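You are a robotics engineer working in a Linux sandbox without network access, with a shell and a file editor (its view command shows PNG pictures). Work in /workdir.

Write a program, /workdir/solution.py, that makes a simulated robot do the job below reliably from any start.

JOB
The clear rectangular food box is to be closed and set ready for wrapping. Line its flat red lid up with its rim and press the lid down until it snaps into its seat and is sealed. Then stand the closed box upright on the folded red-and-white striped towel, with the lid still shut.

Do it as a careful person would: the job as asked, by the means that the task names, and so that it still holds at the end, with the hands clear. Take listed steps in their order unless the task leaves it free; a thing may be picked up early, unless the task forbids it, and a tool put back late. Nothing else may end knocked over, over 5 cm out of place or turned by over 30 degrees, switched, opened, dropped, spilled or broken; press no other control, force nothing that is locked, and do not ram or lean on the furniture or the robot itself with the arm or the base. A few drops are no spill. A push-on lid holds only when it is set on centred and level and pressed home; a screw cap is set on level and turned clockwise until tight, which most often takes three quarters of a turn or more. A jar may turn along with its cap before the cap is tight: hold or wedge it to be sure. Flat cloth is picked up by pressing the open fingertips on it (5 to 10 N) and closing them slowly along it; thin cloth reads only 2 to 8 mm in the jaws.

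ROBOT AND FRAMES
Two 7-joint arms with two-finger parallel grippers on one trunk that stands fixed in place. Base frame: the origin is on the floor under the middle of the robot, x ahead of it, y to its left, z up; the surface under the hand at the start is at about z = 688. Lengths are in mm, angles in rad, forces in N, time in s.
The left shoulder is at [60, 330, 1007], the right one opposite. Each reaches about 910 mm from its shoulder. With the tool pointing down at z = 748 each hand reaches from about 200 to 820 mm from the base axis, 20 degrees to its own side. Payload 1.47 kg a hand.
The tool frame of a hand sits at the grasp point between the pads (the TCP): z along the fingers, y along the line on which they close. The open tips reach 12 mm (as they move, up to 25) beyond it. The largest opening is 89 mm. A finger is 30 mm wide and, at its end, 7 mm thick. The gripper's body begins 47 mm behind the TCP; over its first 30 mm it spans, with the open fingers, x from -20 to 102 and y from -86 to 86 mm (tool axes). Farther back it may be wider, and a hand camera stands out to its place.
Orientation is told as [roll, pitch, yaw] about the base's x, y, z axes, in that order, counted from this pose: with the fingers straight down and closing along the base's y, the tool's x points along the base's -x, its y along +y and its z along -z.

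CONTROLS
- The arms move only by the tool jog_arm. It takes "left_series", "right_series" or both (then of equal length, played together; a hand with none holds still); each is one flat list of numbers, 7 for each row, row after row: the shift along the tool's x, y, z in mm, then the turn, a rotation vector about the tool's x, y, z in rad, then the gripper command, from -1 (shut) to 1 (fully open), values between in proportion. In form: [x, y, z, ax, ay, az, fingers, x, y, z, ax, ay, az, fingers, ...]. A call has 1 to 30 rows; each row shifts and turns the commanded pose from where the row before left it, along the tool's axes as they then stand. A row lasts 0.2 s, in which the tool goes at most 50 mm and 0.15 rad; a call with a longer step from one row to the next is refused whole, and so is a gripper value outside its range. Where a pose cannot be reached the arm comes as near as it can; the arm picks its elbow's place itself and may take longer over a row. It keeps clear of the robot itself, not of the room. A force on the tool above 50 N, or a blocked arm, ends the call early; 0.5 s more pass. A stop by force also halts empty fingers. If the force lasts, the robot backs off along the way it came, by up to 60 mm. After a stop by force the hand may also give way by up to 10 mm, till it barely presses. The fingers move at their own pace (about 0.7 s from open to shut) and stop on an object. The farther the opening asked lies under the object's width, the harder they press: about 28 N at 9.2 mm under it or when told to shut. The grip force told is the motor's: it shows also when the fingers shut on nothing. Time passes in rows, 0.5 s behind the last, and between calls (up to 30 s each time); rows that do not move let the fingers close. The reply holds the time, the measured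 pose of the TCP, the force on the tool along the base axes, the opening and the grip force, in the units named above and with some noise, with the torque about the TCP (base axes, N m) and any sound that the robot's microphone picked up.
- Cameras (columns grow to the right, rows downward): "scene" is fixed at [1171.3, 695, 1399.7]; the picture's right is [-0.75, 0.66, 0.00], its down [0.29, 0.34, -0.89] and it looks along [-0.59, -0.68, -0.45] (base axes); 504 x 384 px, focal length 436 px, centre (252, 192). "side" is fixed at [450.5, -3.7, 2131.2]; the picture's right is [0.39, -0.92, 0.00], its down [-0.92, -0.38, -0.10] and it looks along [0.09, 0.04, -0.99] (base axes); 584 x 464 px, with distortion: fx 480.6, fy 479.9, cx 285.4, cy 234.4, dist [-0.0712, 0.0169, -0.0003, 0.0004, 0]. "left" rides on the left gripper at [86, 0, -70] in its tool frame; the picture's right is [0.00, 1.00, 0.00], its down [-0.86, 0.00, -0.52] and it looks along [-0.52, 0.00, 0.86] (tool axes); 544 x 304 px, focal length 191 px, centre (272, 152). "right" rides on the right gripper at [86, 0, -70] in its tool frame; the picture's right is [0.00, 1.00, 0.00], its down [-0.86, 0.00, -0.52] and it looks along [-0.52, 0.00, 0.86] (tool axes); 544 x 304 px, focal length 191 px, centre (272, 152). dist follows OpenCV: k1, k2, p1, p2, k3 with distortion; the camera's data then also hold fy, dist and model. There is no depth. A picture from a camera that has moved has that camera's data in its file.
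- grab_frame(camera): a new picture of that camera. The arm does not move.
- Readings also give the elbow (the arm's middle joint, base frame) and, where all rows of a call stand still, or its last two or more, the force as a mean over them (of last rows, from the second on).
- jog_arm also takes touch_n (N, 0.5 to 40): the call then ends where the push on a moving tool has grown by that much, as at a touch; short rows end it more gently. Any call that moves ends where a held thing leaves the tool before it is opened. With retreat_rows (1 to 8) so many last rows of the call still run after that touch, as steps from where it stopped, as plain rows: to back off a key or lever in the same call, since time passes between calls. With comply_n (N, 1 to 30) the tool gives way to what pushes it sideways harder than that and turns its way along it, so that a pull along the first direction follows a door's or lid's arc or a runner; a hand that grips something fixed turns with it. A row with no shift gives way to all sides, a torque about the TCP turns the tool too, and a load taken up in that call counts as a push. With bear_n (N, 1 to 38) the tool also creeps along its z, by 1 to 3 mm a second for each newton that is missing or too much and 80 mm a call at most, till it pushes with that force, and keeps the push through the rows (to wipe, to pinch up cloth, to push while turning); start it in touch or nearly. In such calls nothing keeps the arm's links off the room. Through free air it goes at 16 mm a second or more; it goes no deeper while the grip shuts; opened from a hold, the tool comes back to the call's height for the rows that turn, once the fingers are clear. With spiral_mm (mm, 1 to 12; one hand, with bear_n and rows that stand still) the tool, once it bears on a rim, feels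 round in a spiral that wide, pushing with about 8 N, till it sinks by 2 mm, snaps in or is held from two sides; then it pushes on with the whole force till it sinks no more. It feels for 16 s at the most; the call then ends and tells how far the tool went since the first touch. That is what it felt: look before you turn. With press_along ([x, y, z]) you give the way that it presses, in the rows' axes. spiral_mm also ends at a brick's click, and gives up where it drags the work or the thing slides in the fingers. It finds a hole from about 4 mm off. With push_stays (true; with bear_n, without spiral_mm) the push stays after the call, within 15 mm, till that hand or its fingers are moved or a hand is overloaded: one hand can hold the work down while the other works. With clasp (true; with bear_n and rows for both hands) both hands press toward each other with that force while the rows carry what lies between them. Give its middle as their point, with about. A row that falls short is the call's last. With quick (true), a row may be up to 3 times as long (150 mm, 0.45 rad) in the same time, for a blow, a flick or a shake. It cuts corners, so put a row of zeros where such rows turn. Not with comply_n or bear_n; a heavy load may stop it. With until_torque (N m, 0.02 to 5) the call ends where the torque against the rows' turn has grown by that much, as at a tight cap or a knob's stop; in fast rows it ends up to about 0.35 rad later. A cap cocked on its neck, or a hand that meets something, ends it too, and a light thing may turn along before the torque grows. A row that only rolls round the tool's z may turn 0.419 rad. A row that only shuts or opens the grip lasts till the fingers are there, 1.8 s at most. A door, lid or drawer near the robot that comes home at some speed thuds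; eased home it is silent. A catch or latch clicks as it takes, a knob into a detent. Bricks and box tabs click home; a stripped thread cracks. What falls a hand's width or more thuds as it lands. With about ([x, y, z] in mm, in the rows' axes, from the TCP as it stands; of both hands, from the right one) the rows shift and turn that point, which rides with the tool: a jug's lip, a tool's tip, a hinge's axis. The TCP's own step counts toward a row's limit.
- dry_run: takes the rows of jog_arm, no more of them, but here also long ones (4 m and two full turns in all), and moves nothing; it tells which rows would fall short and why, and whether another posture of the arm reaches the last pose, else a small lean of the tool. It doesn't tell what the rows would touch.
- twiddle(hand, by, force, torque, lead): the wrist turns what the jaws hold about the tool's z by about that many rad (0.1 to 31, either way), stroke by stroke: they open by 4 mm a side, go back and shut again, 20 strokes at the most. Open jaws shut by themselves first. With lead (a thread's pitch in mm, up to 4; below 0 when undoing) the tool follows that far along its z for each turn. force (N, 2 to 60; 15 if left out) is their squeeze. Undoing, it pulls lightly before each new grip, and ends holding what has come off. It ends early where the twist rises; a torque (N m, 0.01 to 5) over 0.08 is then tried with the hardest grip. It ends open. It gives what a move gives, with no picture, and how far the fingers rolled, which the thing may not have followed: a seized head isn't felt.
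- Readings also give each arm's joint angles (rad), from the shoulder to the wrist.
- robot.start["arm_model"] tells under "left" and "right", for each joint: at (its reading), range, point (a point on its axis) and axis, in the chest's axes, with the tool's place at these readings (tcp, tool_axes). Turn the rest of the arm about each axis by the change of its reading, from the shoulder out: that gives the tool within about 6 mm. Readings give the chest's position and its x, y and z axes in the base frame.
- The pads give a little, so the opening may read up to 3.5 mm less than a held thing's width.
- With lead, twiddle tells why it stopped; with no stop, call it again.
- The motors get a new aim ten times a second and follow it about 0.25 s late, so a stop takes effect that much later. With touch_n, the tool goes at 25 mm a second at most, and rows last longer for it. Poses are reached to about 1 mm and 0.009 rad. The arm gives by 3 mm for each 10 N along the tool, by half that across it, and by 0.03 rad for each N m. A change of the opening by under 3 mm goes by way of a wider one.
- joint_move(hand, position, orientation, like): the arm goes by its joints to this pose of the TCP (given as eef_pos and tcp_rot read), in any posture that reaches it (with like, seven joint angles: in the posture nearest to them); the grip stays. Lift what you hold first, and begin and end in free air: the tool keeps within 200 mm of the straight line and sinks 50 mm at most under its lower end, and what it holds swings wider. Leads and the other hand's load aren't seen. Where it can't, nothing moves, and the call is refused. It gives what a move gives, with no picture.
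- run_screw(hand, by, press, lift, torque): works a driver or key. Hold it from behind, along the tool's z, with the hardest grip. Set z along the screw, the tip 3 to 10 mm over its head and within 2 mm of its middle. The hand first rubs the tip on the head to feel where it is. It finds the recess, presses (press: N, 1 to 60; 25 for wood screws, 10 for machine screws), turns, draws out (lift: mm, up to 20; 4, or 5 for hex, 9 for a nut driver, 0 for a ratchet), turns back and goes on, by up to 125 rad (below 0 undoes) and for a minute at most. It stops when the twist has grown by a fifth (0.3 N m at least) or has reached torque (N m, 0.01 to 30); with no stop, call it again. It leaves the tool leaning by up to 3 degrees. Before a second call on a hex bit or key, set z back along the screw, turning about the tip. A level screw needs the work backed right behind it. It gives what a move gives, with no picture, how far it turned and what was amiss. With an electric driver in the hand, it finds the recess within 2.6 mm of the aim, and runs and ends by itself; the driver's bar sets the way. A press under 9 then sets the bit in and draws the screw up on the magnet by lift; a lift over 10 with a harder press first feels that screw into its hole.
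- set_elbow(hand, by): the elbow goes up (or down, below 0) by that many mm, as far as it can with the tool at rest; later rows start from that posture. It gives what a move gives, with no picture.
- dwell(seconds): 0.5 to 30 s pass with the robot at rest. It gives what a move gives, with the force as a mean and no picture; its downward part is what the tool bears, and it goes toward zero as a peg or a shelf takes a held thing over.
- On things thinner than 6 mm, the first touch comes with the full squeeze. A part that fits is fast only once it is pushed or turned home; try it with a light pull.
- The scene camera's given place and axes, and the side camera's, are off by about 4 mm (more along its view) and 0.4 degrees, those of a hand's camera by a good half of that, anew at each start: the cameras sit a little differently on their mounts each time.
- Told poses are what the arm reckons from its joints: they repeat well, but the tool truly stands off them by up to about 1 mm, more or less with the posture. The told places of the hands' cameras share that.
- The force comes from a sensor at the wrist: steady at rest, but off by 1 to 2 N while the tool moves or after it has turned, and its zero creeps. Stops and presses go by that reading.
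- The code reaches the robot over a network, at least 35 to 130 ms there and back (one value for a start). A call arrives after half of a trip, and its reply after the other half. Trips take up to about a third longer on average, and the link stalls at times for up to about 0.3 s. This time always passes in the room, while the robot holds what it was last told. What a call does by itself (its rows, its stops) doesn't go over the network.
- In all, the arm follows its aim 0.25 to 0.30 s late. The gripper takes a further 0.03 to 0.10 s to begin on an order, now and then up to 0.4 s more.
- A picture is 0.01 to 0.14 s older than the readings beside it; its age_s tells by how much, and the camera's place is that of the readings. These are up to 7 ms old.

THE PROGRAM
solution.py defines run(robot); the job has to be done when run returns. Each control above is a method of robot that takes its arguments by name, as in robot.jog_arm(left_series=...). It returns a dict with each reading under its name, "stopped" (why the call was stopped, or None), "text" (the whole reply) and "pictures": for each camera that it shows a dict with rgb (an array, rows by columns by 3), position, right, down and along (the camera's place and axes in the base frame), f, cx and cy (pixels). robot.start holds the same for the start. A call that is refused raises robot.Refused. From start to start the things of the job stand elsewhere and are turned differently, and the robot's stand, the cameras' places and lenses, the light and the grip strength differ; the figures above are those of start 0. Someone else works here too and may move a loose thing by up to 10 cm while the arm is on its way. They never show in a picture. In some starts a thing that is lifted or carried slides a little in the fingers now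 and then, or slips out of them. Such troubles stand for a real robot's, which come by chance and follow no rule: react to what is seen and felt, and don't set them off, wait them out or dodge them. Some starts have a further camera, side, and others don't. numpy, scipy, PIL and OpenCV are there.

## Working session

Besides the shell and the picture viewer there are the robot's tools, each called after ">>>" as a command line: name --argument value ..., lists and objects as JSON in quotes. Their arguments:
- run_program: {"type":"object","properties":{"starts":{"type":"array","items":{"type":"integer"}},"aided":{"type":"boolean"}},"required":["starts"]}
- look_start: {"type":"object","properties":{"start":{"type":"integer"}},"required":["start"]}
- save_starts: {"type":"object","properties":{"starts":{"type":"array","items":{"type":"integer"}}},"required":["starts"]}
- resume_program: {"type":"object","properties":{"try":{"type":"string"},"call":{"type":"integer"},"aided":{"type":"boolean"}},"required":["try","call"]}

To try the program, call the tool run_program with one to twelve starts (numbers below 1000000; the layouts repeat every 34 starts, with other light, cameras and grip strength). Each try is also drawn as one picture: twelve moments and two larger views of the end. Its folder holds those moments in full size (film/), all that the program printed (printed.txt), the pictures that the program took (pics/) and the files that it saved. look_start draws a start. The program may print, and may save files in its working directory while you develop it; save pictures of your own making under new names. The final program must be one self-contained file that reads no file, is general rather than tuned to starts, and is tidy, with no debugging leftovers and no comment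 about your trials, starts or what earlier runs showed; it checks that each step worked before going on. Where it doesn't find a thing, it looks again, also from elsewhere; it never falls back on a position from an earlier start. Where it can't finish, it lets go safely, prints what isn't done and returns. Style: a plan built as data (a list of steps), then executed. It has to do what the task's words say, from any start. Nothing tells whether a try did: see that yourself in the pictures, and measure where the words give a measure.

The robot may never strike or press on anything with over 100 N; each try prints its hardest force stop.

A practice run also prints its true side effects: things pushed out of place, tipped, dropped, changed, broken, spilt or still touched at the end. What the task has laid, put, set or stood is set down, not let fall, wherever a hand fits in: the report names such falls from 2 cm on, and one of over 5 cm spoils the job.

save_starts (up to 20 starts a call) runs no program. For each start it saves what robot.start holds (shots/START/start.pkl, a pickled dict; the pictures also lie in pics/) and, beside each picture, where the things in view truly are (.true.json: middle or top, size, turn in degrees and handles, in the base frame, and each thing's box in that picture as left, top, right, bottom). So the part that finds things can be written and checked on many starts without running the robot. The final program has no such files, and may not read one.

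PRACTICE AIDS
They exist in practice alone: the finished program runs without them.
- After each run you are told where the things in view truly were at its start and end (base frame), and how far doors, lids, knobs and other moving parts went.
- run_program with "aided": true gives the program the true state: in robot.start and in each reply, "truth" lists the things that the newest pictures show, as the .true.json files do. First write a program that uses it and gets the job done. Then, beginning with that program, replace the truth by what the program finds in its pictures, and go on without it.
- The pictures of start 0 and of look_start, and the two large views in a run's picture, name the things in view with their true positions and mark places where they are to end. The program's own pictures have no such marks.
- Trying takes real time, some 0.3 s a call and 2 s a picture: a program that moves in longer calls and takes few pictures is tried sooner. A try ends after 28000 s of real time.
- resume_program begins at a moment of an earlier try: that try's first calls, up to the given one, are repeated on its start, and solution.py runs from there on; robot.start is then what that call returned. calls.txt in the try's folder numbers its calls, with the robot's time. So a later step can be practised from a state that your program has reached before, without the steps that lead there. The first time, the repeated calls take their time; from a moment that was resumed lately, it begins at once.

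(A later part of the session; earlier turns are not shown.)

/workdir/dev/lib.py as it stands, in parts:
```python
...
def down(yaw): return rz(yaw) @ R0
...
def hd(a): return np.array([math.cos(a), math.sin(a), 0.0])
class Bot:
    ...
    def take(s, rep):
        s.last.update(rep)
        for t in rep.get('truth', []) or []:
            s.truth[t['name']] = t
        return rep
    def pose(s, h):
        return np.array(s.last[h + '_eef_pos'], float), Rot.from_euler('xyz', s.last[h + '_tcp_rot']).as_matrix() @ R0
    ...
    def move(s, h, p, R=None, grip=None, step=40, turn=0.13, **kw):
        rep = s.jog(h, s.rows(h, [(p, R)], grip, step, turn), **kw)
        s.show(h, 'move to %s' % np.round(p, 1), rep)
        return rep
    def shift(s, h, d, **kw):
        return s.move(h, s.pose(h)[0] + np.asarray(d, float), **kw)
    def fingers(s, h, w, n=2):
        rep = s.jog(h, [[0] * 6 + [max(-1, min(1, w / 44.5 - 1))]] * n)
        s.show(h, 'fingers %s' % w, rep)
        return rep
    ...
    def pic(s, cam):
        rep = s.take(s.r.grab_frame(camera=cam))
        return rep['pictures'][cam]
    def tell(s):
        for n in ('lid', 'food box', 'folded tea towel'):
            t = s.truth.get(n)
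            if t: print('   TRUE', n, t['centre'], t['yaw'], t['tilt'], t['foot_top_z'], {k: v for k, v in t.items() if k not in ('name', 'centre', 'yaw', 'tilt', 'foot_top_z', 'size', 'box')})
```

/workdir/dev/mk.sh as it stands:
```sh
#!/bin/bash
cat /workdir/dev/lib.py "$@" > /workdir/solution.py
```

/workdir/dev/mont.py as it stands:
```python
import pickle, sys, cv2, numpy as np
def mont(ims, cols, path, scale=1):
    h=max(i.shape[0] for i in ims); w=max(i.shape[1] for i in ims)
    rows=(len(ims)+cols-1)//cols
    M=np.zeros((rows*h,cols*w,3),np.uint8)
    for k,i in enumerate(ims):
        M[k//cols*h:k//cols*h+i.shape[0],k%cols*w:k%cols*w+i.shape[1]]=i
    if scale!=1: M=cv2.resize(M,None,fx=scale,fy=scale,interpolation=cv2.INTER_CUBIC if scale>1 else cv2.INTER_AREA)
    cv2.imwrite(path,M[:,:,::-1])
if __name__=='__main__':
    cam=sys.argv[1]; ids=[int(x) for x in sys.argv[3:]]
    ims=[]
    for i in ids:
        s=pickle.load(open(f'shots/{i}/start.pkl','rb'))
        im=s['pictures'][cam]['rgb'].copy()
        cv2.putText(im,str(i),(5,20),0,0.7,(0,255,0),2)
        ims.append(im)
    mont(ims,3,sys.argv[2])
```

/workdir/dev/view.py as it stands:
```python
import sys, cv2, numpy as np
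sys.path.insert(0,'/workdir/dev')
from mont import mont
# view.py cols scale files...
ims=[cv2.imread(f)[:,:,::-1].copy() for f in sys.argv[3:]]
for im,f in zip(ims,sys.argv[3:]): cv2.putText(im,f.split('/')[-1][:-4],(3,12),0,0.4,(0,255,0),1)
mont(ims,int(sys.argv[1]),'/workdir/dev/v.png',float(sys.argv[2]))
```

View /workdir/dev/v.png

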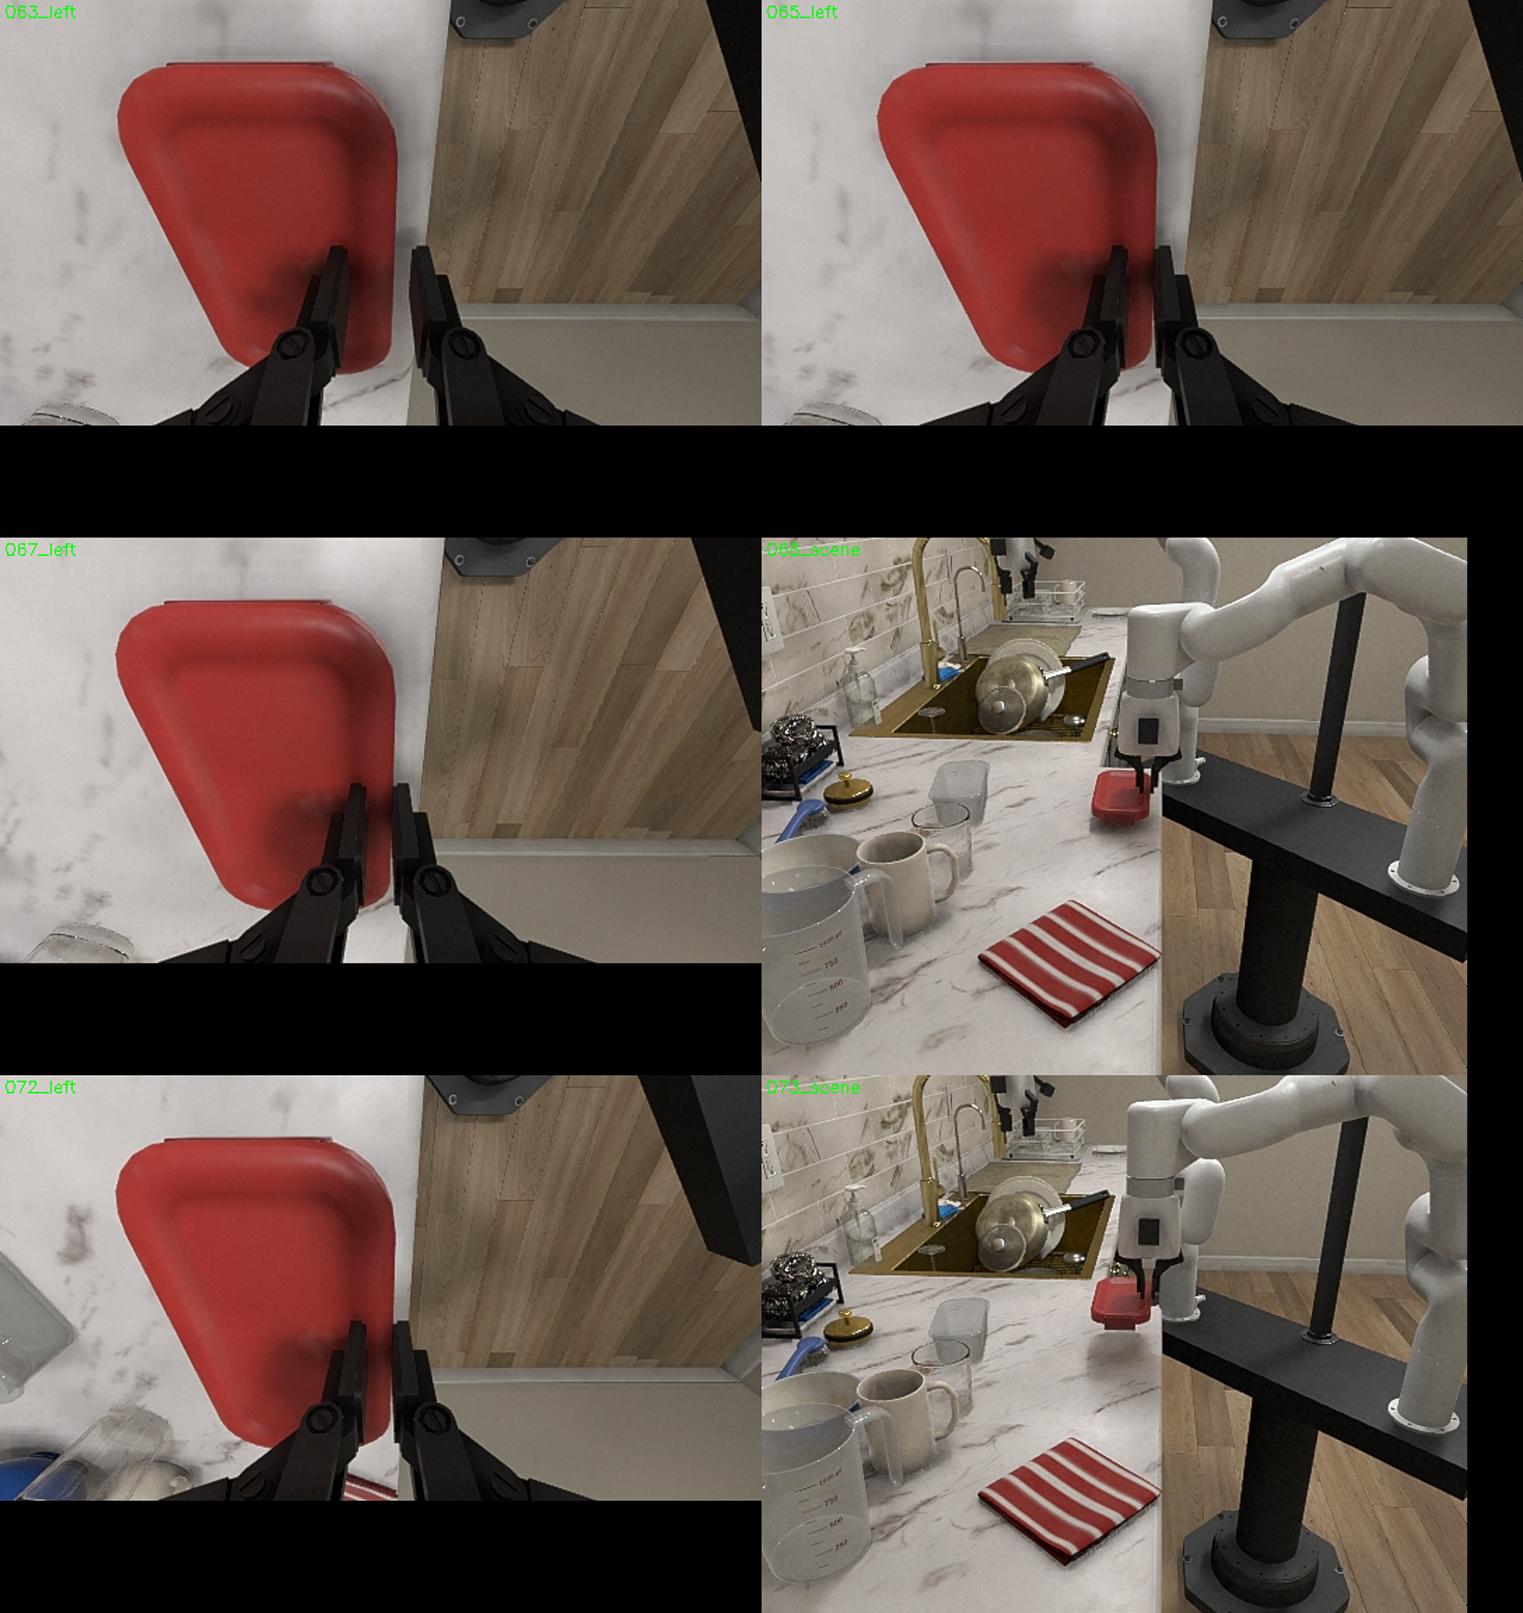

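```bash
cd /workdir; cat > dev/e3.py <<'E'
def run(robot):
    b = Bot(robot)
    lid = b.truth['lid']; c = np.array(lid['centre']); a = math.radians(45)
    box = b.truth['food box']; cb = np.array(box['centre']); ab = math.radians(box['yaw'])
    b.move('left', [330, 450, 1250])
    h = 'right'
    b.move(h, [330, -400, 1206], down(0))
    R = down(a); v = hd(a + math.pi / 2)
    b.move(h, c + [0, 0, 150], R, grip=28 / 44.5 - 1)
    b.move(h, c + 43 * v + [0, 0, 40], R)
    b.move(h, c + 43 * v + [0, 0, 20], R, step=1, touch_n=1.5)
    b.shift(h, [0, 0, 0.3])
    b.fingers(h, 0)
    p0 = b.pose(h)[0]
    b.pic(h); b.tell()
    print(robot.dwell(seconds=1)['text'])
    b.shift(h, [0, 0, 80], step=10)
    print(robot.dwell(seconds=1)['text'])
    R = down(ab); v = hd(ab + math.pi / 2)
    g = cb + 43 * v; g[2] = p0[2] + 80
    b.move(h, g, R, step=25)
    b.move(h, g, R, step=25)
    b.pic(h); b.pic('scene'); b.tell()
    b.move(h, g - [0, 0, 12], R, step=4)
    b.pic(h); b.tell()
    b.move(h, g - [0, 0, 50], R, step=1, touch_n=3)
    b.pic(h); b.pic('scene'); b.tell()
    b.fingers(h, 26)
    b.shift(h, [0, 0, 30], step=10)
    b.pic(h); b.tell()
    b.fingers(h, 0)
    b.move(h, cb + [0, 0, 75], R)
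    b.move(h, cb + [0, 0, 40], R, step=1, touch_n=2)
    for k in range(8):
        b.shift(h, [0, 0, -1.5], step=0.5)
        if b.last[h + '_wrist_force'][2] > 35: break
    b.pic(h); b.pic('scene'); b.tell()
    b.shift(h, [0, 0, 40], step=10)
    b.pic(h); b.tell()
E
dev/mk.sh dev/e3.py
```

```text
(no output)
```

>>> run_program --starts '[0]' --aided true

```text
start 0: the program ran to its end; ended at 60 s after 40 calls; force stops 0; side effects: none; picture: runs/004_start0/film.png
truly, at the start (base frame, mm): food box middle [733.0, -213.0, 940.0], turned 54.0 degrees; folded tea towel middle [832.0, 224.0, 918.0], turned -174.0 degrees; spray head middle [264.0, -825.0, 1159.0], slid to -0.0 (shut 0.0, open 70.0); tap spout middle [357.0, -920.0, 1256.0], turned to -0.0 degrees (shut 0.0, open 75.0); lid middle [516.0, -21.0, 928.0], turned -135.0 degrees; soap pump middle [693.0, -762.0, 1092.0], slid to -0.0 (shut 0.0, open 13.0); steel pot middle [278.0, -659.0, 764.0], turned -135.0 degrees; mug middle [410.0, -645.0, 772.0], turned -94.0 degrees; tap lever middle [361.0, -1034.0, 1049.0], turned to 0.0 degrees (shut 0.0, open 32.0); hand soap bottle middle [696.0, -762.0, 992.0], turned -123.0 degrees; tall cut glass middle [531.0, -616.0, 785.0], turned -123.0 degrees
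truly, at the end (base frame, mm): food box middle [664.0, -185.0, 940.0], turned 54.0 degrees; folded tea towel middle [832.0, 224.0, 918.0], turned -174.0 degrees; lid middle [594.0, -89.0, 928.0], turned -132.0 degrees; tumbler middle [849.0, -49.0, 956.0], turned -135.0 degrees; sink stopper middle [873.0, -378.0, 938.0], turned -135.0 degrees; dish brush middle [1011.0, -261.0, 930.0], turned -129.0 degrees; wide unit top drawer middle [699.0, -74.0, 729.0], slid to 0.0 (shut 0.0, open 420.0); mug middle [929.0, 26.0, 965.0], turned 165.0 degrees; cereal bowl middle [1025.0, -92.0, 944.0], turned -135.0 degrees; steel scourer middle [938.0, -503.0, 970.0]; sponge caddy middle [915.0, -528.0, 954.0], turned -135.0 degrees; dish soap middle [1047.0, -403.0, 1022.0], turned -135.0 degrees; drip tray middle [913.0, -526.0, 920.0], turned -135.0 degrees; steel scourer middle [904.0, -539.0, 1010.0]; blue scouring pad middle [901.0, -538.0, 925.0]; steel scourer middle [883.0, -560.0, 970.0]
truly, parts that move: spray head slides from 0 (shut) to 70 (open) mm: -0 at the start, -0 to -0 on the way, -0 at the end; tap spout turns from 0 (shut) to 75 (open) degrees: -0 at the start, -0 to -0 on the way, -0 at the end; soap pump slides from 0 (shut) to 13 (open) mm: -0 at the start, -0 to -0 on the way, -0 at the end; tap lever turns from 0 (shut) to 32 (open) degrees: 0 at the start, 0 to 0 on the way, 0 at the end; wide unit top drawer slides from 0 (shut) to 420 (open) mm: 0 at the start, 0 to 0 on the way, 0 at the end
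85.0, 940.0] 54.0 0 [910.0, 971.0] {}
   TRUE folded tea towel [832.0, 224.0, 918.0] -174.0 0 [909.0, 927.0] {}
right fingers 0 -> [698.1, -187.4, 1024.2] [-0.002, -0.002, 0.937] F [-0.1, -0.3, 0.1] T [0.04, -0.01, 0.0] w 0.0 22.9  t 38.4
right move to [ 733. -213. 1015.] -> [720.7, -204.0, 1018.0] [-0.002, -0.004, 0.944] F [-0.2, 0.1, -0.3] T [-0.01, -0.03, 0.0] w 0.0 22.2  t 39.3
      | right hand out of reach, approached as far as the arm can: row 2 (row 2: the arm is stretched; short by 16.0 mm and 0.0 rad)
right move to [ 733. -213.  980.] -> [733.6, -214.2, 981.5] [-0.002, 0.005, 0.944] F [0.1, 0.4, 0.1] T [-0.05, 0.01, 0.0] w 0.0 22.5  t 49.1
right move to [ 733.6 -214.2  980. ] -> [733.7, -214.1, 980.4] [-0.002, 0.005, 0.944] F [0.0, 0.3, 0.1] T [-0.04, 0.01, 0.0] w 0.0 22.6  t 50.2
right move to [ 733.7 -214.1  978.9] -> [733.5, -214.1, 978.2] [-0.002, 0.005, 0.944] F [-0.1, 0.4, 0.1] T [-0.05, -0.02, 0.01] w 0.0 22.8  t 51.4
right move to [ 733.5 -214.1  976.7] -> [733.5, -213.9, 977.2] [-0.002, 0.005, 0.944] F [0.1, 0.4, 0.0] T [-0.05, 0.02, 0.01] w 0.0 22.5  t 52.6
right move to [ 733.5 -213.9  975.7] -> [733.7, -214.0, 975.6] [-0.002, 0.005, 0.944] F [0.3, 0.1, -0.2] T [-0.01, 0.03, 0.0] w 0.0 22.6  t 53.8
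right move to [ 733.7 -214.   974.1] -> [733.5, -214.1, 973.7] [-0.002, 0.005, 0.944] F [-0.1, 0.0, 0.1] T [0.01, -0.01, 0.01] w 0.0 22.9  t 55.0
right move to [ 733.5 -214.1  972.2] -> [733.3, -213.9, 972.9] [-0.002, 0.005, 0.944] F [-0.1, 0.3, 0.2] T [-0.03, -0.02, 0.01] w 0.0 22.4  t 56.2
right move to [ 733.3 -213.9  971.4] -> [733.2, -214.0, 971.4] [-0.002, 0.005, 0.944] F [-0.2, 0.1, -0.1] T [0.0, -0.02, 0.0] w 0.0 22.7  t 57.4
right move to [ 733.2 -214.   969.9] -> [733.3, -213.8, 969.2] [-0.002, 0.005, 0.944] F [-0.3, 0.4, 0.4] T [-0.05, -0.05, 0.0] w 0.0 22.5  t 58.6
   TRUE lid [594.0, -89.0, 928.0] -132.0 0 [920.0, 937.0] {}
   TRUE food box [664.0, -185.0, 940.0] 54.0 0 [910.0, 971.0] {}
   TRUE folded tea towel [832.0, 224.0, 918.0] -174.0 0 [909.0, 927.0] {}
right move to [ 733.3 -213.8 1009.2] -> [732.8, -213.7, 988.4] [-0.004, 0.005, 0.944] F [0.0, 0.2, 0.1] T [-0.03, 0.0, 0.0] w 0.0 22.8  t 59.9
      | right hand out of reach, approached as far as the arm can: row 3 (row 3: the arm is stretched; short by 10.0 mm and 0.0 rad)
   TRUE lid [594.0, -89.0, 928.0] -132.0 0 [920.0, 937.0] {}
   TRUE food box [664.0, -185.0, 940.0] 54.0 0 [910.0, 971.0] {}
   TRUE folded tea towel [832.0, 224.0, 918.0] -174.0 0 [909.0, 927.0] {}
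```

```bash
cd /workdir; d=$(ls -d runs/* | tail -1); grep -v "towel\|^left_\|^chest\|elbow\|joint ang" $d/printed.txt | cut -c1-220; python3 dev/view.py 3 1.1 $(ls $d/pics/*.png | tail -n +5)
```

```text
left move to [ 330  450 1250] -> [330.6, 450.3, 1250.6] [-0.004, 0.0, -0.002] F [0.4, -0.5, 0.4] T [0.05, 0.05, -0.01] w 88.8 0.1  t 2.2
right move to [ 330 -400 1206] -> [330.3, -399.0, 1206.3] [-0.003, 0.0, 0.002] F [0.2, 0.2, 0.1] T [-0.02, 0.02, 0.0] w 88.8 0.1  t 4.0
right move to [ 516.  -21. 1078.] -> [515.4, -22.2, 1079.5] [0.004, -0.002, 0.784] F [-1.2, -0.3, 0.6] T [0.04, -0.17, 0.01] w 27.6 0.1  t 7.8
right move to [485.6   9.4 968. ] -> [486.0, 10.0, 966.9] [-0.002, -0.003, 0.785] F [-1.1, -0.4, 0.9] T [0.06, -0.17, 0.0] w 27.6 0.1  t 9.7
right move to [485.6   9.4 948. ] -> [486.3, 10.2, 958.0] [-0.002, -0.002, 0.784] F [-0.5, -0.4, 0.6] T [0.01, -0.03, 0.0] w 27.6 0.1 STOP t 12.7
right move to [486.3  10.2 958.3] -> [486.4, 10.2, 958.1] [-0.002, -0.004, 0.784] F [-0.2, -0.2, 0.3] T [0.0, -0.02, 0.0] w 27.6 0.0  t 13.5
right fingers 0 -> [486.4, 10.1, 958.5] [-0.004, 0.003, 0.784] F [-0.1, 0.1, 0.4] T [-0.02, 0.03, -0.01] w 12.0 28.3  t 14.8
   TRUE lid [516.0, -22.0, 929.0] -135.0 0 [920.0, 937.0] {}
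   TRUE food box [733.0, -213.0, 940.0] 54.0 0 [910.0, 971.0] {}
clock: 16.5
right_eef_pos: [486.4, 10.0, 958.5]
right_tcp_rot: [-0.004, 0.003, 0.784]
right_wrist_force: [-0.1, 0.2, 0.7]
right_mean force: [-0.05, 0.09, 0.62]
right_torque: [-0.05, 0.0, 0.0]
right_width: 12.0
right_gripper_force: 28.0
right move to [ 486.4   10.1 1038.5] -> [486.6, 10.4, 1038.5] [-0.002, 0.001, 0.784] F [-0.5, -0.3, -0.5] T [0.05, -0.06, 0.0] w 12.0 27.8  t 18.7
clock: 20.2
right_eef_pos: [486.7, 10.4, 1038.2]
right_tcp_rot: [-0.002, 0.001, 0.784]
right_wrist_force: [-0.1, -0.2, -0.4]
right_mean force: [-0.19, -0.2, -0.34]
right_torque: [0.04, -0.01, 0.0]
right_width: 12.0
right_gripper_force: 27.2
right move to [ 698.2 -187.7 1038.5] -> [637.1, -132.5, 1037.9] [0.004, 0.005, 0.896] F [0.5, -1.6, 0.1] T [0.13, 0.05, -0.01] w 0.0 22.4 STOP t 22.8
      | heard: thud
      | stopped in row 10 (right hand): the held thing left the tool; the commanded pose is now the measured one
right move to [ 698.2 -187.7 1038.5] -> [697.2, -185.0, 1039.8] [0.003, 0.0, 0.941] F [-0.6, -0.3, -0.2] T [0.06, -0.08, 0.0] w 0.0 22.4  t 24.2
   TRUE lid [594.0, -89.0, 928.0] -132.0 0 [920.0, 937.0] {}
   TRUE food box [733.0, -213.0, 940.0] 54.0 0 [910.0, 971.0] {}
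right move to [ 698.2 -187.7 1026.5] -> [698.3, -187.3, 1026.2] [0.0, -0.002, 0.946] F [-0.8, -0.1, -0.3] T [0.01, -0.12, -0.01] w 0.0 22.6  t 25.7
   TRUE lid [594.0, -89.0, 928.0] -132.0 0 [920.0, 937.0] {}
   TRUE food box [659.0, -181.0, 940.0] 55.0 0 [910.0, 971.0] {}
right move to [ 698.2 -187.7  988.5] -> [698.4, -187.1, 994.9] [-0.002, -0.002, 0.937] F [-0.6, 0.0, 0.6] T [0.02, -0.04, -0.01] w 0.0 22.2 STOP t 34.2
   TRUE lid [594.0, -89.0, 928.0] -132.0 0 [920.0, 937.0] {}
   TRUE food box [655.0, -179.0, 940.0] 55.0 0 [910.0, 971.0] {}
right fingers 26 -> [698.3, -187.0, 995.2] [-0.002, -0.002, 0.937] F [-0.3, 0.0, 0.9] T [0.04, -0.01, -0.01] w 26.0 0.1  t 35.7
right move to [ 698.3 -187.  1025.2] -> [698.2, -187.5, 1024.0] [-0.002, -0.002, 0.937] F [0.2, 0.1, -0.2] T [0.0, 0.03, 0.0] w 26.0 0.1  t 36.9
   TRUE lid [594.0, -89.0, 928.0] -132.0 0 [920.0, 937.0] {}
   TRUE food box [664.0, -185.0, 940.0] 54.0 0 [910.0, 971.0] {}
right fingers 0 -> [698.1, -187.4, 1024.2] [-0.002, -0.002, 0.937] F [-0.1, -0.3, 0.1] T [0.04, -0.01, 0.0] w 0.0 22.9  t 38.4
right move to [ 733. -213. 1015.] -> [720.7, -204.0, 1018.0] [-0.002, -0.004, 0.944] F [-0.2, 0.1, -0.3] T [-0.01, -0.03, 0.0] w 0.0 22.2  t 39.3
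      | right hand out of reach, approached as far as the arm can: row 2 (row 2: the arm is stretched; short by 16.0 mm and 0.0 rad)
right move to [ 733. -213.  980.] -> [733.6, -214.2, 981.5] [-0.002, 0.005, 0.944] F [0.1, 0.4, 0.1] T [-0.05, 0.01, 0.0] w 0.0 22.5  t 49.1
right move to [ 733.6 -214.2  980. ] -> [733.7, -214.1, 980.4] [-0.002, 0.005, 0.944] F [0.0, 0.3, 0.1] T [-0.04, 0.01, 0.0] w 0.0 22.6  t 50.2
right move to [ 733.7 -214.1  978.9] -> [733.5, -214.1, 978.2] [-0.002, 0.005, 0.944] F [-0.1, 0.4, 0.1] T [-0.05, -0.02, 0.01] w 0.0 22.8  t 51.4
right move to [ 733.5 -214.1  976.7] -> [733.5, -213.9, 977.2] [-0.002, 0.005, 0.944] F [0.1, 0.4, 0.0] T [-0.05, 0.02, 0.01] w 0.0 22.5  t 52.6
right move to [ 733.5 -213.9  975.7] -> [733.7, -214.0, 975.6] [-0.002, 0.005, 0.944] F [0.3, 0.1, -0.2] T [-0.01, 0.03, 0.0] w 0.0 22.6  t 53.8
right move to [ 733.7 -214.   974.1] -> [733.5, -214.1, 973.7] [-0.002, 0.005, 0.944] F [-0.1, 0.0, 0.1] T [0.01, -0.01, 0.01] w 0.0 22.9  t 55.0
right move to [ 733.5 -214.1  972.2] -> [733.3, -213.9, 972.9] [-0.002, 0.005, 0.944] F [-0.1, 0.3, 0.2] T [-0.03, -0.02, 0.01] w 0.0 22.4  t 56.2
right move to [ 733.3 -213.9  971.4] -> [733.2, -214.0, 971.4] [-0.002, 0.005, 0.944] F [-0.2, 0.1, -0.1] T [0.0, -0.02, 0.0] w 0.0 22.7  t 57.4
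right move to [ 733.2 -214.   969.9] -> [733.3, -213.8, 969.2] [-0.002, 0.005, 0.944] F [-0.3, 0.4, 0.4] T [-0.05, -0.05, 0.0] w 0.0 22.5  t 58.6
   TRUE lid [594.0, -89.0, 928.0] -132.0 0 [920.0, 937.0] {}
   TRUE food box [664.0, -185.0, 940.0] 54.0 0 [910.0, 971.0] {}
right move to [ 733.3 -213.8 1009.2] -> [732.8, -213.7, 988.4] [-0.004, 0.005, 0.944] F [0.0, 0.2, 0.1] T [-0.03, 0.0, 0.0] w 0.0 22.8  t 59.9
      | right hand out of reach, approached as far as the arm can: row 3 (row 3: the arm is stretched; short by 10.0 mm and 0.0 rad)
   TRUE lid [594.0, -89.0, 928.0] -132.0 0 [920.0, 937.0] {}
   TRUE food box [664.0, -185.0, 940.0] 54.0 0 [910.0, 971.0] {}
```

View /workdir/runs/004_start0/film.png

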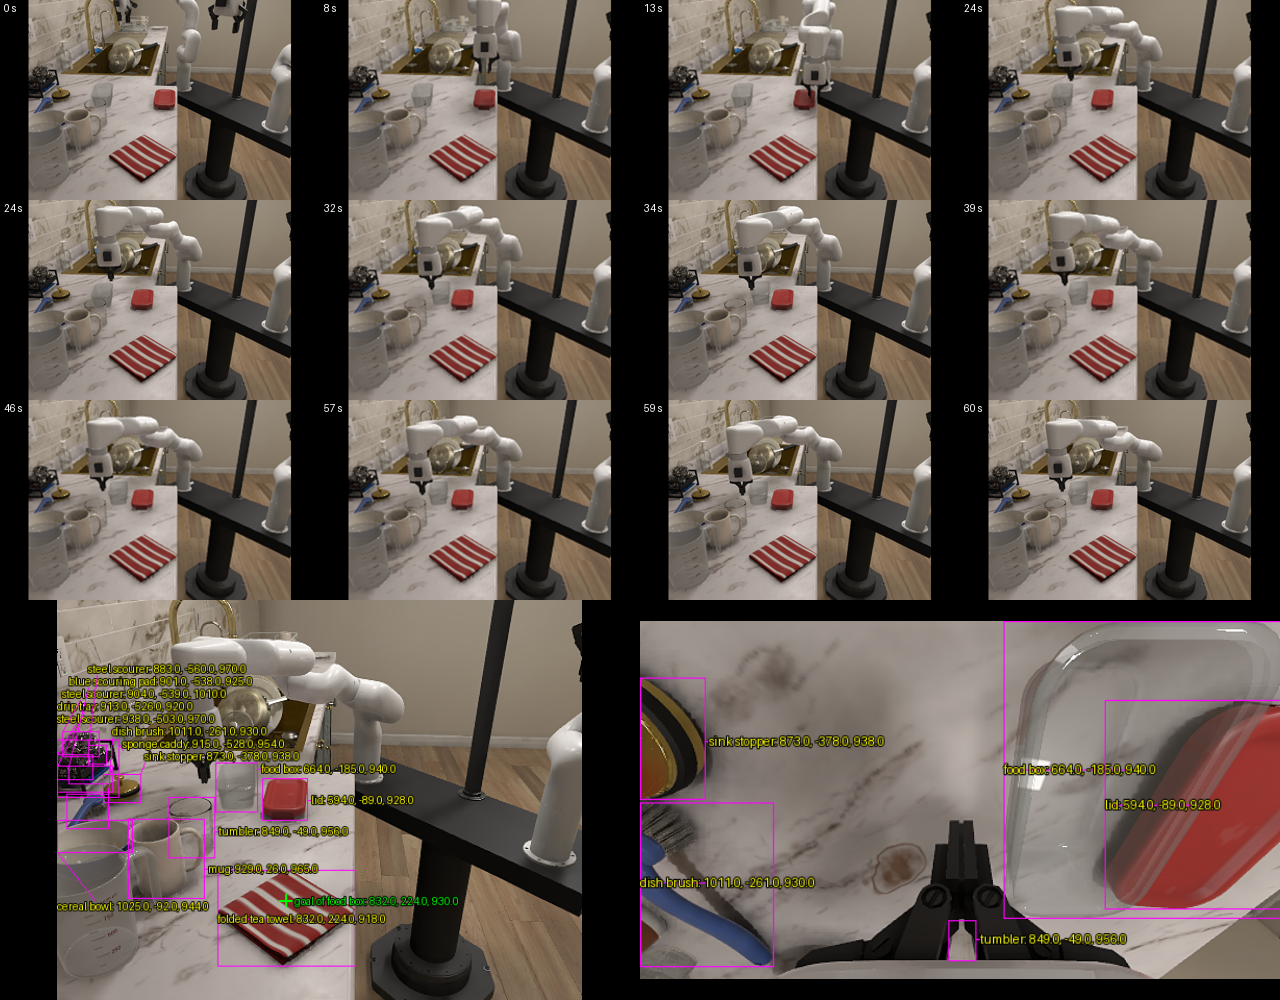

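```bash
cd /workdir; cat > dev/e4.py <<'E'
def run(robot):
    b = Bot(robot)
    lid = b.truth['lid']; c = np.array(lid['centre']); a = math.radians(45)
    b.move('right', [300, -450, 1230])
    h = 'left'
    R = down(a); v = hd(a + math.pi / 2)
    b.move(h, c + 43 * v + [0, 0, 150], R, grip=28 / 44.5 - 1)
    b.pic(h); c = np.array(b.truth['lid']['centre'])
    b.move(h, c + 43 * v + [0, 0, 40], R)
    b.move(h, c + 43 * v + [0, 0, 20], R, step=1, touch_n=1.5)
    b.shift(h, [0, 0, 0.3])
    b.fingers(h, 0)
    def rel():
        b.pic(h); t = b.truth['lid']; p, R = b.pose(h)
        print('REL', b.last['clock'], R.T @ (np.array(t['centre']) - p), t['tilt'], t['yaw'], b.last[h + '_width'], b.last[h + '_gripper_force'])
    rel()
    b.shift(h, [0, 0, 15], step=5); rel()
    b.take(robot.dwell(seconds=20)); rel()
    for step in (5, 10, 25, 40):
        for sg in (-1, 1):
            if b.last[h + '_width'] < 5: return
            b.shift(h, sg * 70 * v, step=step); rel()
    b.shift(h, [0, 0, -20], step=1, touch_n=2); rel()
    b.fingers(h, 28); b.shift(h, [0, 0, 50])
E
dev/mk.sh dev/e4.py
```

```text
(no output)
```

>>> run_program --starts '[0,1,2,5]' --aided true

```text
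start 0: the program ran to its end; ended at 36 s after 14 calls; force stops 0; side effects: none; picture: runs/005_start0/film.png
truly, at the start (base frame, mm): food box middle [733.0, -213.0, 940.0], turned 54.0 degrees; folded tea towel middle [832.0, 224.0, 918.0], turned -174.0 degrees; spray head middle [264.0, -825.0, 1159.0], slid to -0.0 (shut 0.0, open 70.0); tap spout middle [357.0, -920.0, 1256.0], turned to -0.0 degrees (shut 0.0, open 75.0); lid middle [516.0, -21.0, 928.0], turned -135.0 degrees; soap pump middle [693.0, -762.0, 1092.0], slid to -0.0 (shut 0.0, open 13.0); steel pot middle [278.0, -659.0, 764.0], turned -135.0 degrees; mug middle [410.0, -645.0, 772.0], turned -94.0 degrees; tap lever middle [361.0, -1034.0, 1049.0], turned to 0.0 degrees (shut 0.0, open 32.0); hand soap bottle middle [696.0, -762.0, 992.0], turned -123.0 degrees; tall cut glass middle [531.0, -616.0, 785.0], turned -123.0 degrees
truly, at the end (base frame, mm): food box middle [733.0, -213.0, 940.0], turned 54.0 degrees; folded tea towel middle [832.0, 224.0, 918.0], turned -174.0 degrees; lid middle [547.0, -51.0, 928.0], turned -135.0 degrees; wide unit top drawer middle [699.0, -74.0, 729.0], slid to 0.0 (shut 0.0, open 420.0); tumbler middle [849.0, -49.0, 956.0], turned -135.0 degrees; spray head middle [264.0, -825.0, 1159.0], slid to -0.0 (shut 0.0, open 70.0); mug middle [929.0, 26.0, 965.0], turned 165.0 degrees
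truly, parts that move: spray head slides from 0 (shut) to 70 (open) mm: -0 at the start, -0 to -0 on the way, -0 at the end; tap spout turns from 0 (shut) to 75 (open) degrees: -0 at the start, -0 to -0 on the way, -0 at the end; soap pump slides from 0 (shut) to 13 (open) mm: -0 at the start, -0 to -0 on the way, -0 at the end; tap lever turns from 0 (shut) to 32 (open) degrees: 0 at the start, 0 to 0 on the way, 0 at the end; wide unit top drawer slides from 0 (shut) to 420 (open) mm: 0 at the start, 0 to 0 on the way, 0 at the end
right move to [ 300 -450 1230] -> [299.9, -449.4, 1229.6] [-0.002, 0.0, 0.002] F [0.3, 0.1, 0.2] T [-0.01, 0.05, 0.01] w 88.8 0.0  t 1.8
left move to [ 485.6    9.4 1078. ] -> [486.9, 9.1, 1078.6] [-0.002, 0.003, 0.784] F [0.4, 0.0, 0.0] T [0.02, 0.08, 0.01] w 27.6 0.1  t 3.8
left move to [485.6   9.4 968. ] -> [484.8, 10.2, 968.8] [0.003, -0.005, 0.791] F [0.5, -0.2, -0.2] T [0.04, 0.1, 0.01] w 27.6 0.1  t 5.0
left move to [485.6   9.4 948. ] -> [486.1, 8.8, 957.8] [0.003, -0.005, 0.782] F [0.3, 0.2, 0.9] T [-0.01, 0.06, 0.0] w 27.6 0.1 STOP t 8.1
left move to [486.1   8.8 958.1] -> [486.1, 8.8, 957.8] [0.003, -0.005, 0.782] F [0.0, 0.3, 0.7] T [-0.01, 0.04, 0.0] w 27.6 0.0  t 8.9
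left fingers 0 -> [486.1, 8.7, 958.0] [0.001, -0.004, 0.782] F [0.5, -0.2, 1.0] T [0.0, 0.06, 0.0] w 12.0 27.9  t 10.1
REL 10.1 [  0.54 -42.88  29.96] 0 -135.0 12.0 27.9
left move to [486.1   8.7 973. ] -> [485.5, 9.0, 973.6] [0.003, -0.005, 0.782] F [0.2, -0.1, -0.2] T [0.03, 0.05, 0.0] w 12.0 28.0  t 11.4
REL 11.4 [ -0.35 -42.87  29.47] 0 -135.0 12.0 28.0
REL 32.0 [ -0.28 -42.8   29.07] 0 -135.0 12.0 27.4
left move to [535.1 -40.5 973.2] -> [534.8, -40.3, 973.8] [-0.002, -0.006, 0.782] F [-0.1, 0.1, 0.1] T [-0.02, -0.01, 0.01] w 0.0 22.9 STOP t 35.8
      | stopped in row 14 (left hand): the held thing left the tool; the commanded pose is now the measured one
REL 35.8 [ -0.84 -16.1   45.84] 0 -135.0 0.0 22.9

start 1: the program ran to its end; ended at 57 s after 32 calls; force stops 0; side effects: none; picture: runs/005_start1/film.png
truly, at the start (base frame, mm): food box middle [739.0, -186.0, 940.0], turned -30.0 degrees; folded tea towel middle [755.0, 133.0, 918.0], turned 100.0 degrees; lid middle [516.0, -21.0, 928.0], turned -135.0 degrees
truly, at the end (base frame, mm): food box middle [739.0, -186.0, 940.0], turned -30.0 degrees; folded tea towel middle [755.0, 133.0, 918.0], turned 100.0 degrees; lid middle [517.0, -22.0, 928.0], turned -135.0 degrees; wide unit top drawer middle [699.0, -74.0, 729.0], slid to 0.0 (shut 0.0, open 420.0); tumbler middle [849.0, -49.0, 956.0], turned -135.0 degrees; spray head middle [264.0, -825.0, 1159.0], slid to -0.0 (shut 0.0, open 70.0)
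truly, parts that move: spray head slides from 0 (shut) to 70 (open) mm: -0 at the start, -0 to -0 on the way, -0 at the end; wide unit top drawer slides from 0 (shut) to 420 (open) mm: 0 at the start, 0 to 0 on the way, 0 at the end
, 9.4, 958.1] [0.002, -0.007, 0.785] F [-0.1, 0.0, 0.0] T [0.01, -0.03, 0.0] w 27.5 0.1  t 9.4
left fingers 0 -> [485.1, 9.3, 958.2] [0.002, -0.007, 0.785] F [-0.1, -0.1, 0.3] T [0.0, -0.01, -0.02] w 11.9 27.9  t 10.9
REL 10.9 [ -0.23 -43.34  30.12] 0 -135.0 11.9 27.9
left move to [485.1   9.3 973.2] -> [485.5, 9.4, 973.7] [0.004, -0.007, 0.785] F [-0.1, -0.1, -0.6] T [0.03, -0.01, 0.0] w 11.9 27.6  t 12.3
REL 12.3 [  0.12 -43.18  29.53] 0 -135.0 11.9 27.6
REL 33.0 [  0.13 -43.18  30.33] 0 -135.0 11.9 27.4
left move to [535.  -40.1 973.5] -> [534.1, -40.4, 973.4] [0.004, -0.007, 0.785] F [0.0, -0.2, -0.3] T [0.03, 0.0, 0.0] w 11.9 28.0  t 36.6
REL 36.6 [ -0.72 -42.9   30.23] 0 -135.0 11.9 28.0
left move to [484.6   9.1 973.4] -> [485.1, 9.2, 973.5] [0.002, -0.007, 0.785] F [-0.1, -0.2, -0.2] T [0.04, 0.0, 0.01] w 11.9 27.9  t 40.2
REL 40.2 [ -0.31 -43.26  29.42] 0 -135.0 11.9 27.9
left move to [534.6 -40.3 973.5] -> [534.3, -41.0, 972.7] [0.004, -0.007, 0.785] F [-0.1, -0.1, -0.3] T [0.03, 0.0, 0.0] w 11.9 27.8  t 42.4
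REL 42.4 [ -0.3  -43.04  29.53] 0 -135.0 11.9 27.8
left move to [484.8   8.5 972.7] -> [484.9, 9.3, 973.1] [0.002, -0.007, 0.785] F [0.0, -0.2, -0.3] T [0.04, 0.01, 0.0] w 11.9 27.9  t 44.6
REL 44.6 [ -0.37 -43.48  30.02] 0 -135.0 11.9 27.9
left move to [534.4 -40.2 973.1] -> [534.2, -40.6, 973.2] [0.004, -0.007, 0.785] F [0.0, -0.1, -0.4] T [0.02, 0.01, 0.0] w 11.9 27.9  t 46.0
REL 46.0 [ -0.8  -42.69  30.04] 0 -135.0 11.9 27.9
left move to [484.7   8.9 973.2] -> [484.6, 9.4, 972.5] [0.002, -0.007, 0.785] F [0.1, -0.3, -0.6] T [0.05, 0.03, 0.0] w 11.9 28.2  t 47.4
REL 47.4 [  0.19 -43.05  29.41] 0 -135.0 11.9 28.2
left move to [534.1 -40.1 972.5] -> [534.6, -40.2, 972.9] [0.004, -0.007, 0.785] F [0.1, 0.0, -0.3] T [0.01, 0.01, 0.0] w 11.9 28.0  t 48.6
REL 48.6 [ -0.22 -42.69  30.73] 0 -135.0 11.9 28.0
left move to [485.1   9.3 972.9] -> [485.2, 9.2, 973.1] [0.002, -0.007, 0.785] F [0.1, -0.2, -0.4] T [0.04, 0.02, -0.01] w 11.9 27.6  t 50.0
REL 50.0 [ -0.23 -43.19  30.02] 0 -135.0 11.9 27.6
left move to [485.2   9.2 953.1] -> [485.4, 8.9, 958.4] [0.002, -0.007, 0.785] F [-0.4, 0.4, 0.7] T [-0.04, -0.05, 0.0] w 11.9 27.9 STOP t 54.2
REL 54.2 [ -0.3  -42.84  30.32] 0 -135.0 11.9 27.9
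left fingers 28 -> [485.5, 8.8, 958.4] [0.002, -0.007, 0.785] F [-0.1, 0.0, 0.1] T [-0.01, -0.02, -0.01] w 28.1 0.0  t 55.8
left move to [ 485.5    8.8 1008.4] -> [484.7, 9.2, 1008.0] [0.002, -0.007, 0.785] F [0.1, 0.0, -0.6] T [0.01, 0.0, 0.0] w 28.1 0.0  t 56.8

start 2: the program ran to its end; ended at 39 s after 16 calls; force stops 0; side effects: none; picture: runs/005_start2/film.png
truly, at the start (base frame, mm): food box middle [726.0, -274.0, 940.0], turned 162.0 degrees; folded tea towel middle [827.0, 197.0, 918.0], turned -136.0 degrees; lid middle [516.0, -21.0, 928.0], turned -135.0 degrees
truly, at the end (base frame, mm): food box middle [726.0, -274.0, 940.0], turned 162.0 degrees; folded tea towel middle [827.0, 197.0, 918.0], turned -136.0 degrees; lid middle [555.0, -59.0, 928.0], turned -135.0 degrees; wide unit top drawer middle [699.0, -74.0, 729.0], slid to 0.0 (shut 0.0, open 420.0); tumbler middle [849.0, -49.0, 956.0], turned -135.0 degrees; spray head middle [264.0, -825.0, 1159.0], slid to -0.0 (shut 0.0, open 70.0); mug middle [929.0, 26.0, 965.0], turned 165.0 degrees
truly, parts that move: spray head slides from 0 (shut) to 70 (open) mm: -0 at the start, -0 to -0 on the way, -0 at the end; wide unit top drawer slides from 0 (shut) to 420 (open) mm: 0 at the start, 0 to 0 on the way, 0 at the end
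right move to [ 300 -450 1230] -> [299.5, -449.6, 1229.6] [0.002, 0.0, 0.002] F [0.1, 0.6, 0.0] T [-0.07, 0.02, 0.0] w 88.7 0.2  t 2.0
left move to [ 485.6    9.4 1078. ] -> [486.2, 9.5, 1078.0] [0.003, 0.0, 0.785] F [1.2, 1.2, -0.2] T [-0.17, 0.21, 0.01] w 27.5 0.1  t 4.2
left move to [485.6   9.4 968. ] -> [485.0, 9.3, 968.9] [0.0, 0.0, 0.784] F [1.1, 0.9, 0.5] T [-0.13, 0.2, 0.01] w 27.5 0.0  t 5.6
left move to [485.6   9.4 948. ] -> [485.7, 8.9, 957.8] [0.002, 0.0, 0.784] F [-0.2, 0.0, 0.3] T [0.01, 0.0, -0.01] w 27.5 0.1 STOP t 8.7
left move to [485.7   8.9 958.1] -> [485.9, 8.9, 957.9] [0.002, 0.0, 0.784] F [-0.3, -0.1, 0.4] T [0.02, -0.01, -0.01] w 27.5 0.1  t 9.5
left fingers 0 -> [486.0, 8.9, 958.1] [0.0, 0.0, 0.784] F [0.2, -0.1, 0.5] T [-0.01, -0.01, -0.01] w 12.1 27.9  t 10.8
REL 10.8 [ -0.13 -42.36  30.1 ] 0 -135.0 12.1 27.9
left move to [486.    8.9 973.1] -> [485.2, 9.1, 972.8] [0.002, 0.0, 0.784] F [-0.3, -0.3, -0.6] T [0.05, -0.02, -0.02] w 12.1 27.3  t 12.1
REL 12.1 [ -0.56 -43.12  28.71] 0 -135.0 12.1 27.3
REL 32.9 [ -0.55 -42.98  29.11] 0 -135.0 12.1 27.7
left move to [534.8 -40.5 973.2] -> [534.9, -40.4, 972.8] [0.002, 0.0, 0.784] F [0.2, -0.4, -0.6] T [0.06, 0.04, 0.0] w 12.1 27.4  t 36.5
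REL 36.5 [ -1.12 -42.98  29.71] 0 -135.0 12.1 27.4
left move to [485.4   9.1 972.8] -> [506.7, -13.3, 972.7] [0.002, 0.0, 0.784] F [-0.3, 0.2, 0.2] T [-0.02, -0.04, 0.0] w 0.0 22.3 STOP t 39.0
      | stopped in row 10 (left hand): the held thing left the tool; the commanded pose is now the measured one
REL 39.0 [ -1.93 -66.55  44.57] 0 -135.0 0.0 22.3

start 5: the program ran to its end; ended at 56 s after 32 calls; force stops 0; side effects: none; picture: runs/005_start5/film.png
truly, at the start (base frame, mm): food box middle [770.0, -245.0, 940.0], turned 14.0 degrees; folded tea towel middle [713.0, 89.0, 918.0], turned 52.0 degrees; spray boost button middle [252.0, -812.0, 1164.0], slid to -0.0 (shut 0.0, open 2.0); spray head middle [264.0, -825.0, 1159.0], slid to -0.0 (shut 0.0, open 70.0); tap spout middle [357.0, -920.0, 1256.0], turned to -0.0 degrees (shut 0.0, open 75.0); lid middle [516.0, -21.0, 928.0], turned -135.0 degrees; soap pump middle [693.0, -762.0, 1092.0], slid to -0.0 (shut 0.0, open 13.0); tap lever middle [361.0, -1034.0, 1049.0], turned to 0.0 degrees (shut 0.0, open 32.0); steel pot middle [278.0, -659.0, 764.0], turned -135.0 degrees; mug middle [410.0, -645.0, 772.0], turned -94.0 degrees; tap temperature knob middle [366.0, -1029.0, 991.0], turned to -0.0 degrees (shut -45.0, open 45.0)
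truly, at the end (base frame, mm): food box middle [770.0, -245.0, 940.0], turned 14.0 degrees; folded tea towel middle [713.0, 89.0, 918.0], turned 52.0 degrees; lid middle [515.0, -22.0, 928.0], turned -135.0 degrees; wide unit top drawer middle [699.0, -74.0, 729.0], slid to 0.0 (shut 0.0, open 420.0); tumbler middle [849.0, -49.0, 956.0], turned -135.0 degrees; spray head middle [264.0, -825.0, 1159.0], slid to -0.0 (shut 0.0, open 70.0)
truly, parts that move: spray boost button slides from 0 (shut) to 2 (open) mm: -0 at the start, -0 to -0 on the way, -0 at the end; spray head slides from 0 (shut) to 70 (open) mm: -0 at the start, -0 to -0 on the way, -0 at the end; tap spout turns from 0 (shut) to 75 (open) degrees: -0 at the start, -0 to -0 on the way, -0 at the end; soap pump slides from 0 (shut) to 13 (open) mm: -0 at the start, -0 to -0 on the way, -0 at the end; tap lever turns from 0 (shut) to 32 (open) degrees: 0 at the start, 0 to 0 on the way, 0 at the end; tap temperature knob turns from -45 (shut) to 45 (open) degrees: -0 at the start, -0 to -0 on the way, -0 at the end; wide unit top drawer slides from 0 (shut) to 420 (open) mm: 0 at the start, 0 to 0 on the way, 0 at the end
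486.6   9.9 958.1] -> [486.7, 9.8, 957.8] [-0.005, 0.0, 0.78] F [-0.4, 0.5, 0.6] T [-0.07, -0.03, 0.01] w 27.6 0.1  t 9.2
left fingers 0 -> [486.0, 9.5, 958.2] [-0.005, 0.0, 0.78] F [-0.1, 0.2, 0.2] T [-0.03, 0.0, 0.01] w 12.0 27.8  t 10.4
REL 10.4 [  0.83 -43.34  30.42] 0 -135.0 12.0 27.8
left move to [486.    9.5 973.2] -> [485.9, 8.9, 973.4] [-0.005, 0.0, 0.78] F [0.2, -0.2, -0.4] T [0.04, 0.04, -0.01] w 12.0 28.3  t 11.8
REL 11.8 [  0.33 -42.99  29.62] 0 -135.0 12.0 28.3
REL 32.5 [  0.56 -43.13  30.32] 0 -135.0 12.0 27.6
left move to [535.4 -40.4 973.1] -> [535.9, -40.6, 973.2] [-0.003, 0.0, 0.78] F [0.1, 0.0, -0.3] T [-0.01, 0.01, 0.01] w 12.0 27.3  t 36.1
REL 36.1 [  1.4  -42.7   30.33] 0 -135.0 12.0 27.3
left move to [486.4   8.9 973.2] -> [486.7, 9.5, 973.1] [-0.005, 0.0, 0.782] F [0.0, 0.4, -0.4] T [-0.05, 0.01, 0.0] w 12.0 27.9  t 39.6
REL 39.6 [  1.41 -42.85  30.31] 0 -135.0 12.0 27.9
left move to [536.2 -40.  973.1] -> [535.2, -40.2, 973.7] [-0.005, 0.0, 0.78] F [0.3, 0.2, -0.2] T [-0.03, 0.04, 0.0] w 12.0 27.7  t 41.8
REL 41.8 [  0.48 -42.7   30.91] 0 -135.0 12.0 27.7
left move to [485.7   9.3 973.7] -> [485.7, 9.1, 972.8] [-0.005, 0.0, 0.782] F [0.0, 0.0, -0.2] T [0.01, 0.02, 0.0] w 12.0 27.3  t 44.1
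REL 44.1 [  1.13 -42.56  30.01] 0 -135.0 12.0 27.3
left move to [535.2 -40.4 972.8] -> [535.2, -40.4, 972.7] [-0.005, 0.0, 0.78] F [0.1, 0.2, -0.4] T [-0.03, 0.01, 0.0] w 12.0 28.0  t 45.6
REL 45.6 [  0.34 -42.56  29.91] 0 -135.0 12.0 28.0
left move to [485.7   9.1 972.7] -> [485.5, 8.7, 972.8] [-0.005, 0.0, 0.78] F [0.1, 0.0, -0.5] T [0.01, 0.02, 0.0] w 12.0 27.9  t 47.0
REL 47.0 [  1.32 -43.13  30.02] 0 -135.0 12.0 27.9
left move to [535.  -40.8 972.8] -> [534.9, -40.6, 973.7] [-0.005, -0.002, 0.78] F [0.2, 0.1, -0.2] T [-0.02, 0.04, 0.01] w 12.0 28.2  t 48.1
REL 48.1 [  1.46 -42.63  30.91] 0 -135.0 12.0 28.2
left move to [485.4   8.9 973.7] -> [485.1, 9.7, 972.7] [-0.005, 0.0, 0.782] F [0.1, 0.0, -0.3] T [0.01, 0.03, 0.01] w 12.0 27.9  t 49.5
REL 49.5 [  1.12 -43.41  29.92] 0 -135.0 12.0 27.9
left move to [485.1   9.7 952.7] -> [485.6, 8.7, 958.3] [-0.005, 0.0, 0.782] F [-0.3, 0.3, 0.5] T [-0.04, -0.07, 0.0] w 12.0 27.8 STOP t 53.5
REL 53.5 [  0.77 -42.35  30.51] 0 -135.0 12.0 27.8
left fingers 28 -> [485.7, 8.6, 958.3] [-0.005, 0.0, 0.782] F [-0.1, 0.3, 0.2] T [-0.06, -0.02, -0.01] w 27.9 0.1  t 54.9
left move to [ 485.7    8.6 1008.3] -> [485.8, 8.8, 1008.8] [-0.005, 0.0, 0.782] F [-0.3, 0.2, -0.1] T [-0.02, -0.05, -0.02] w 27.9 0.1  t 56.1
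```

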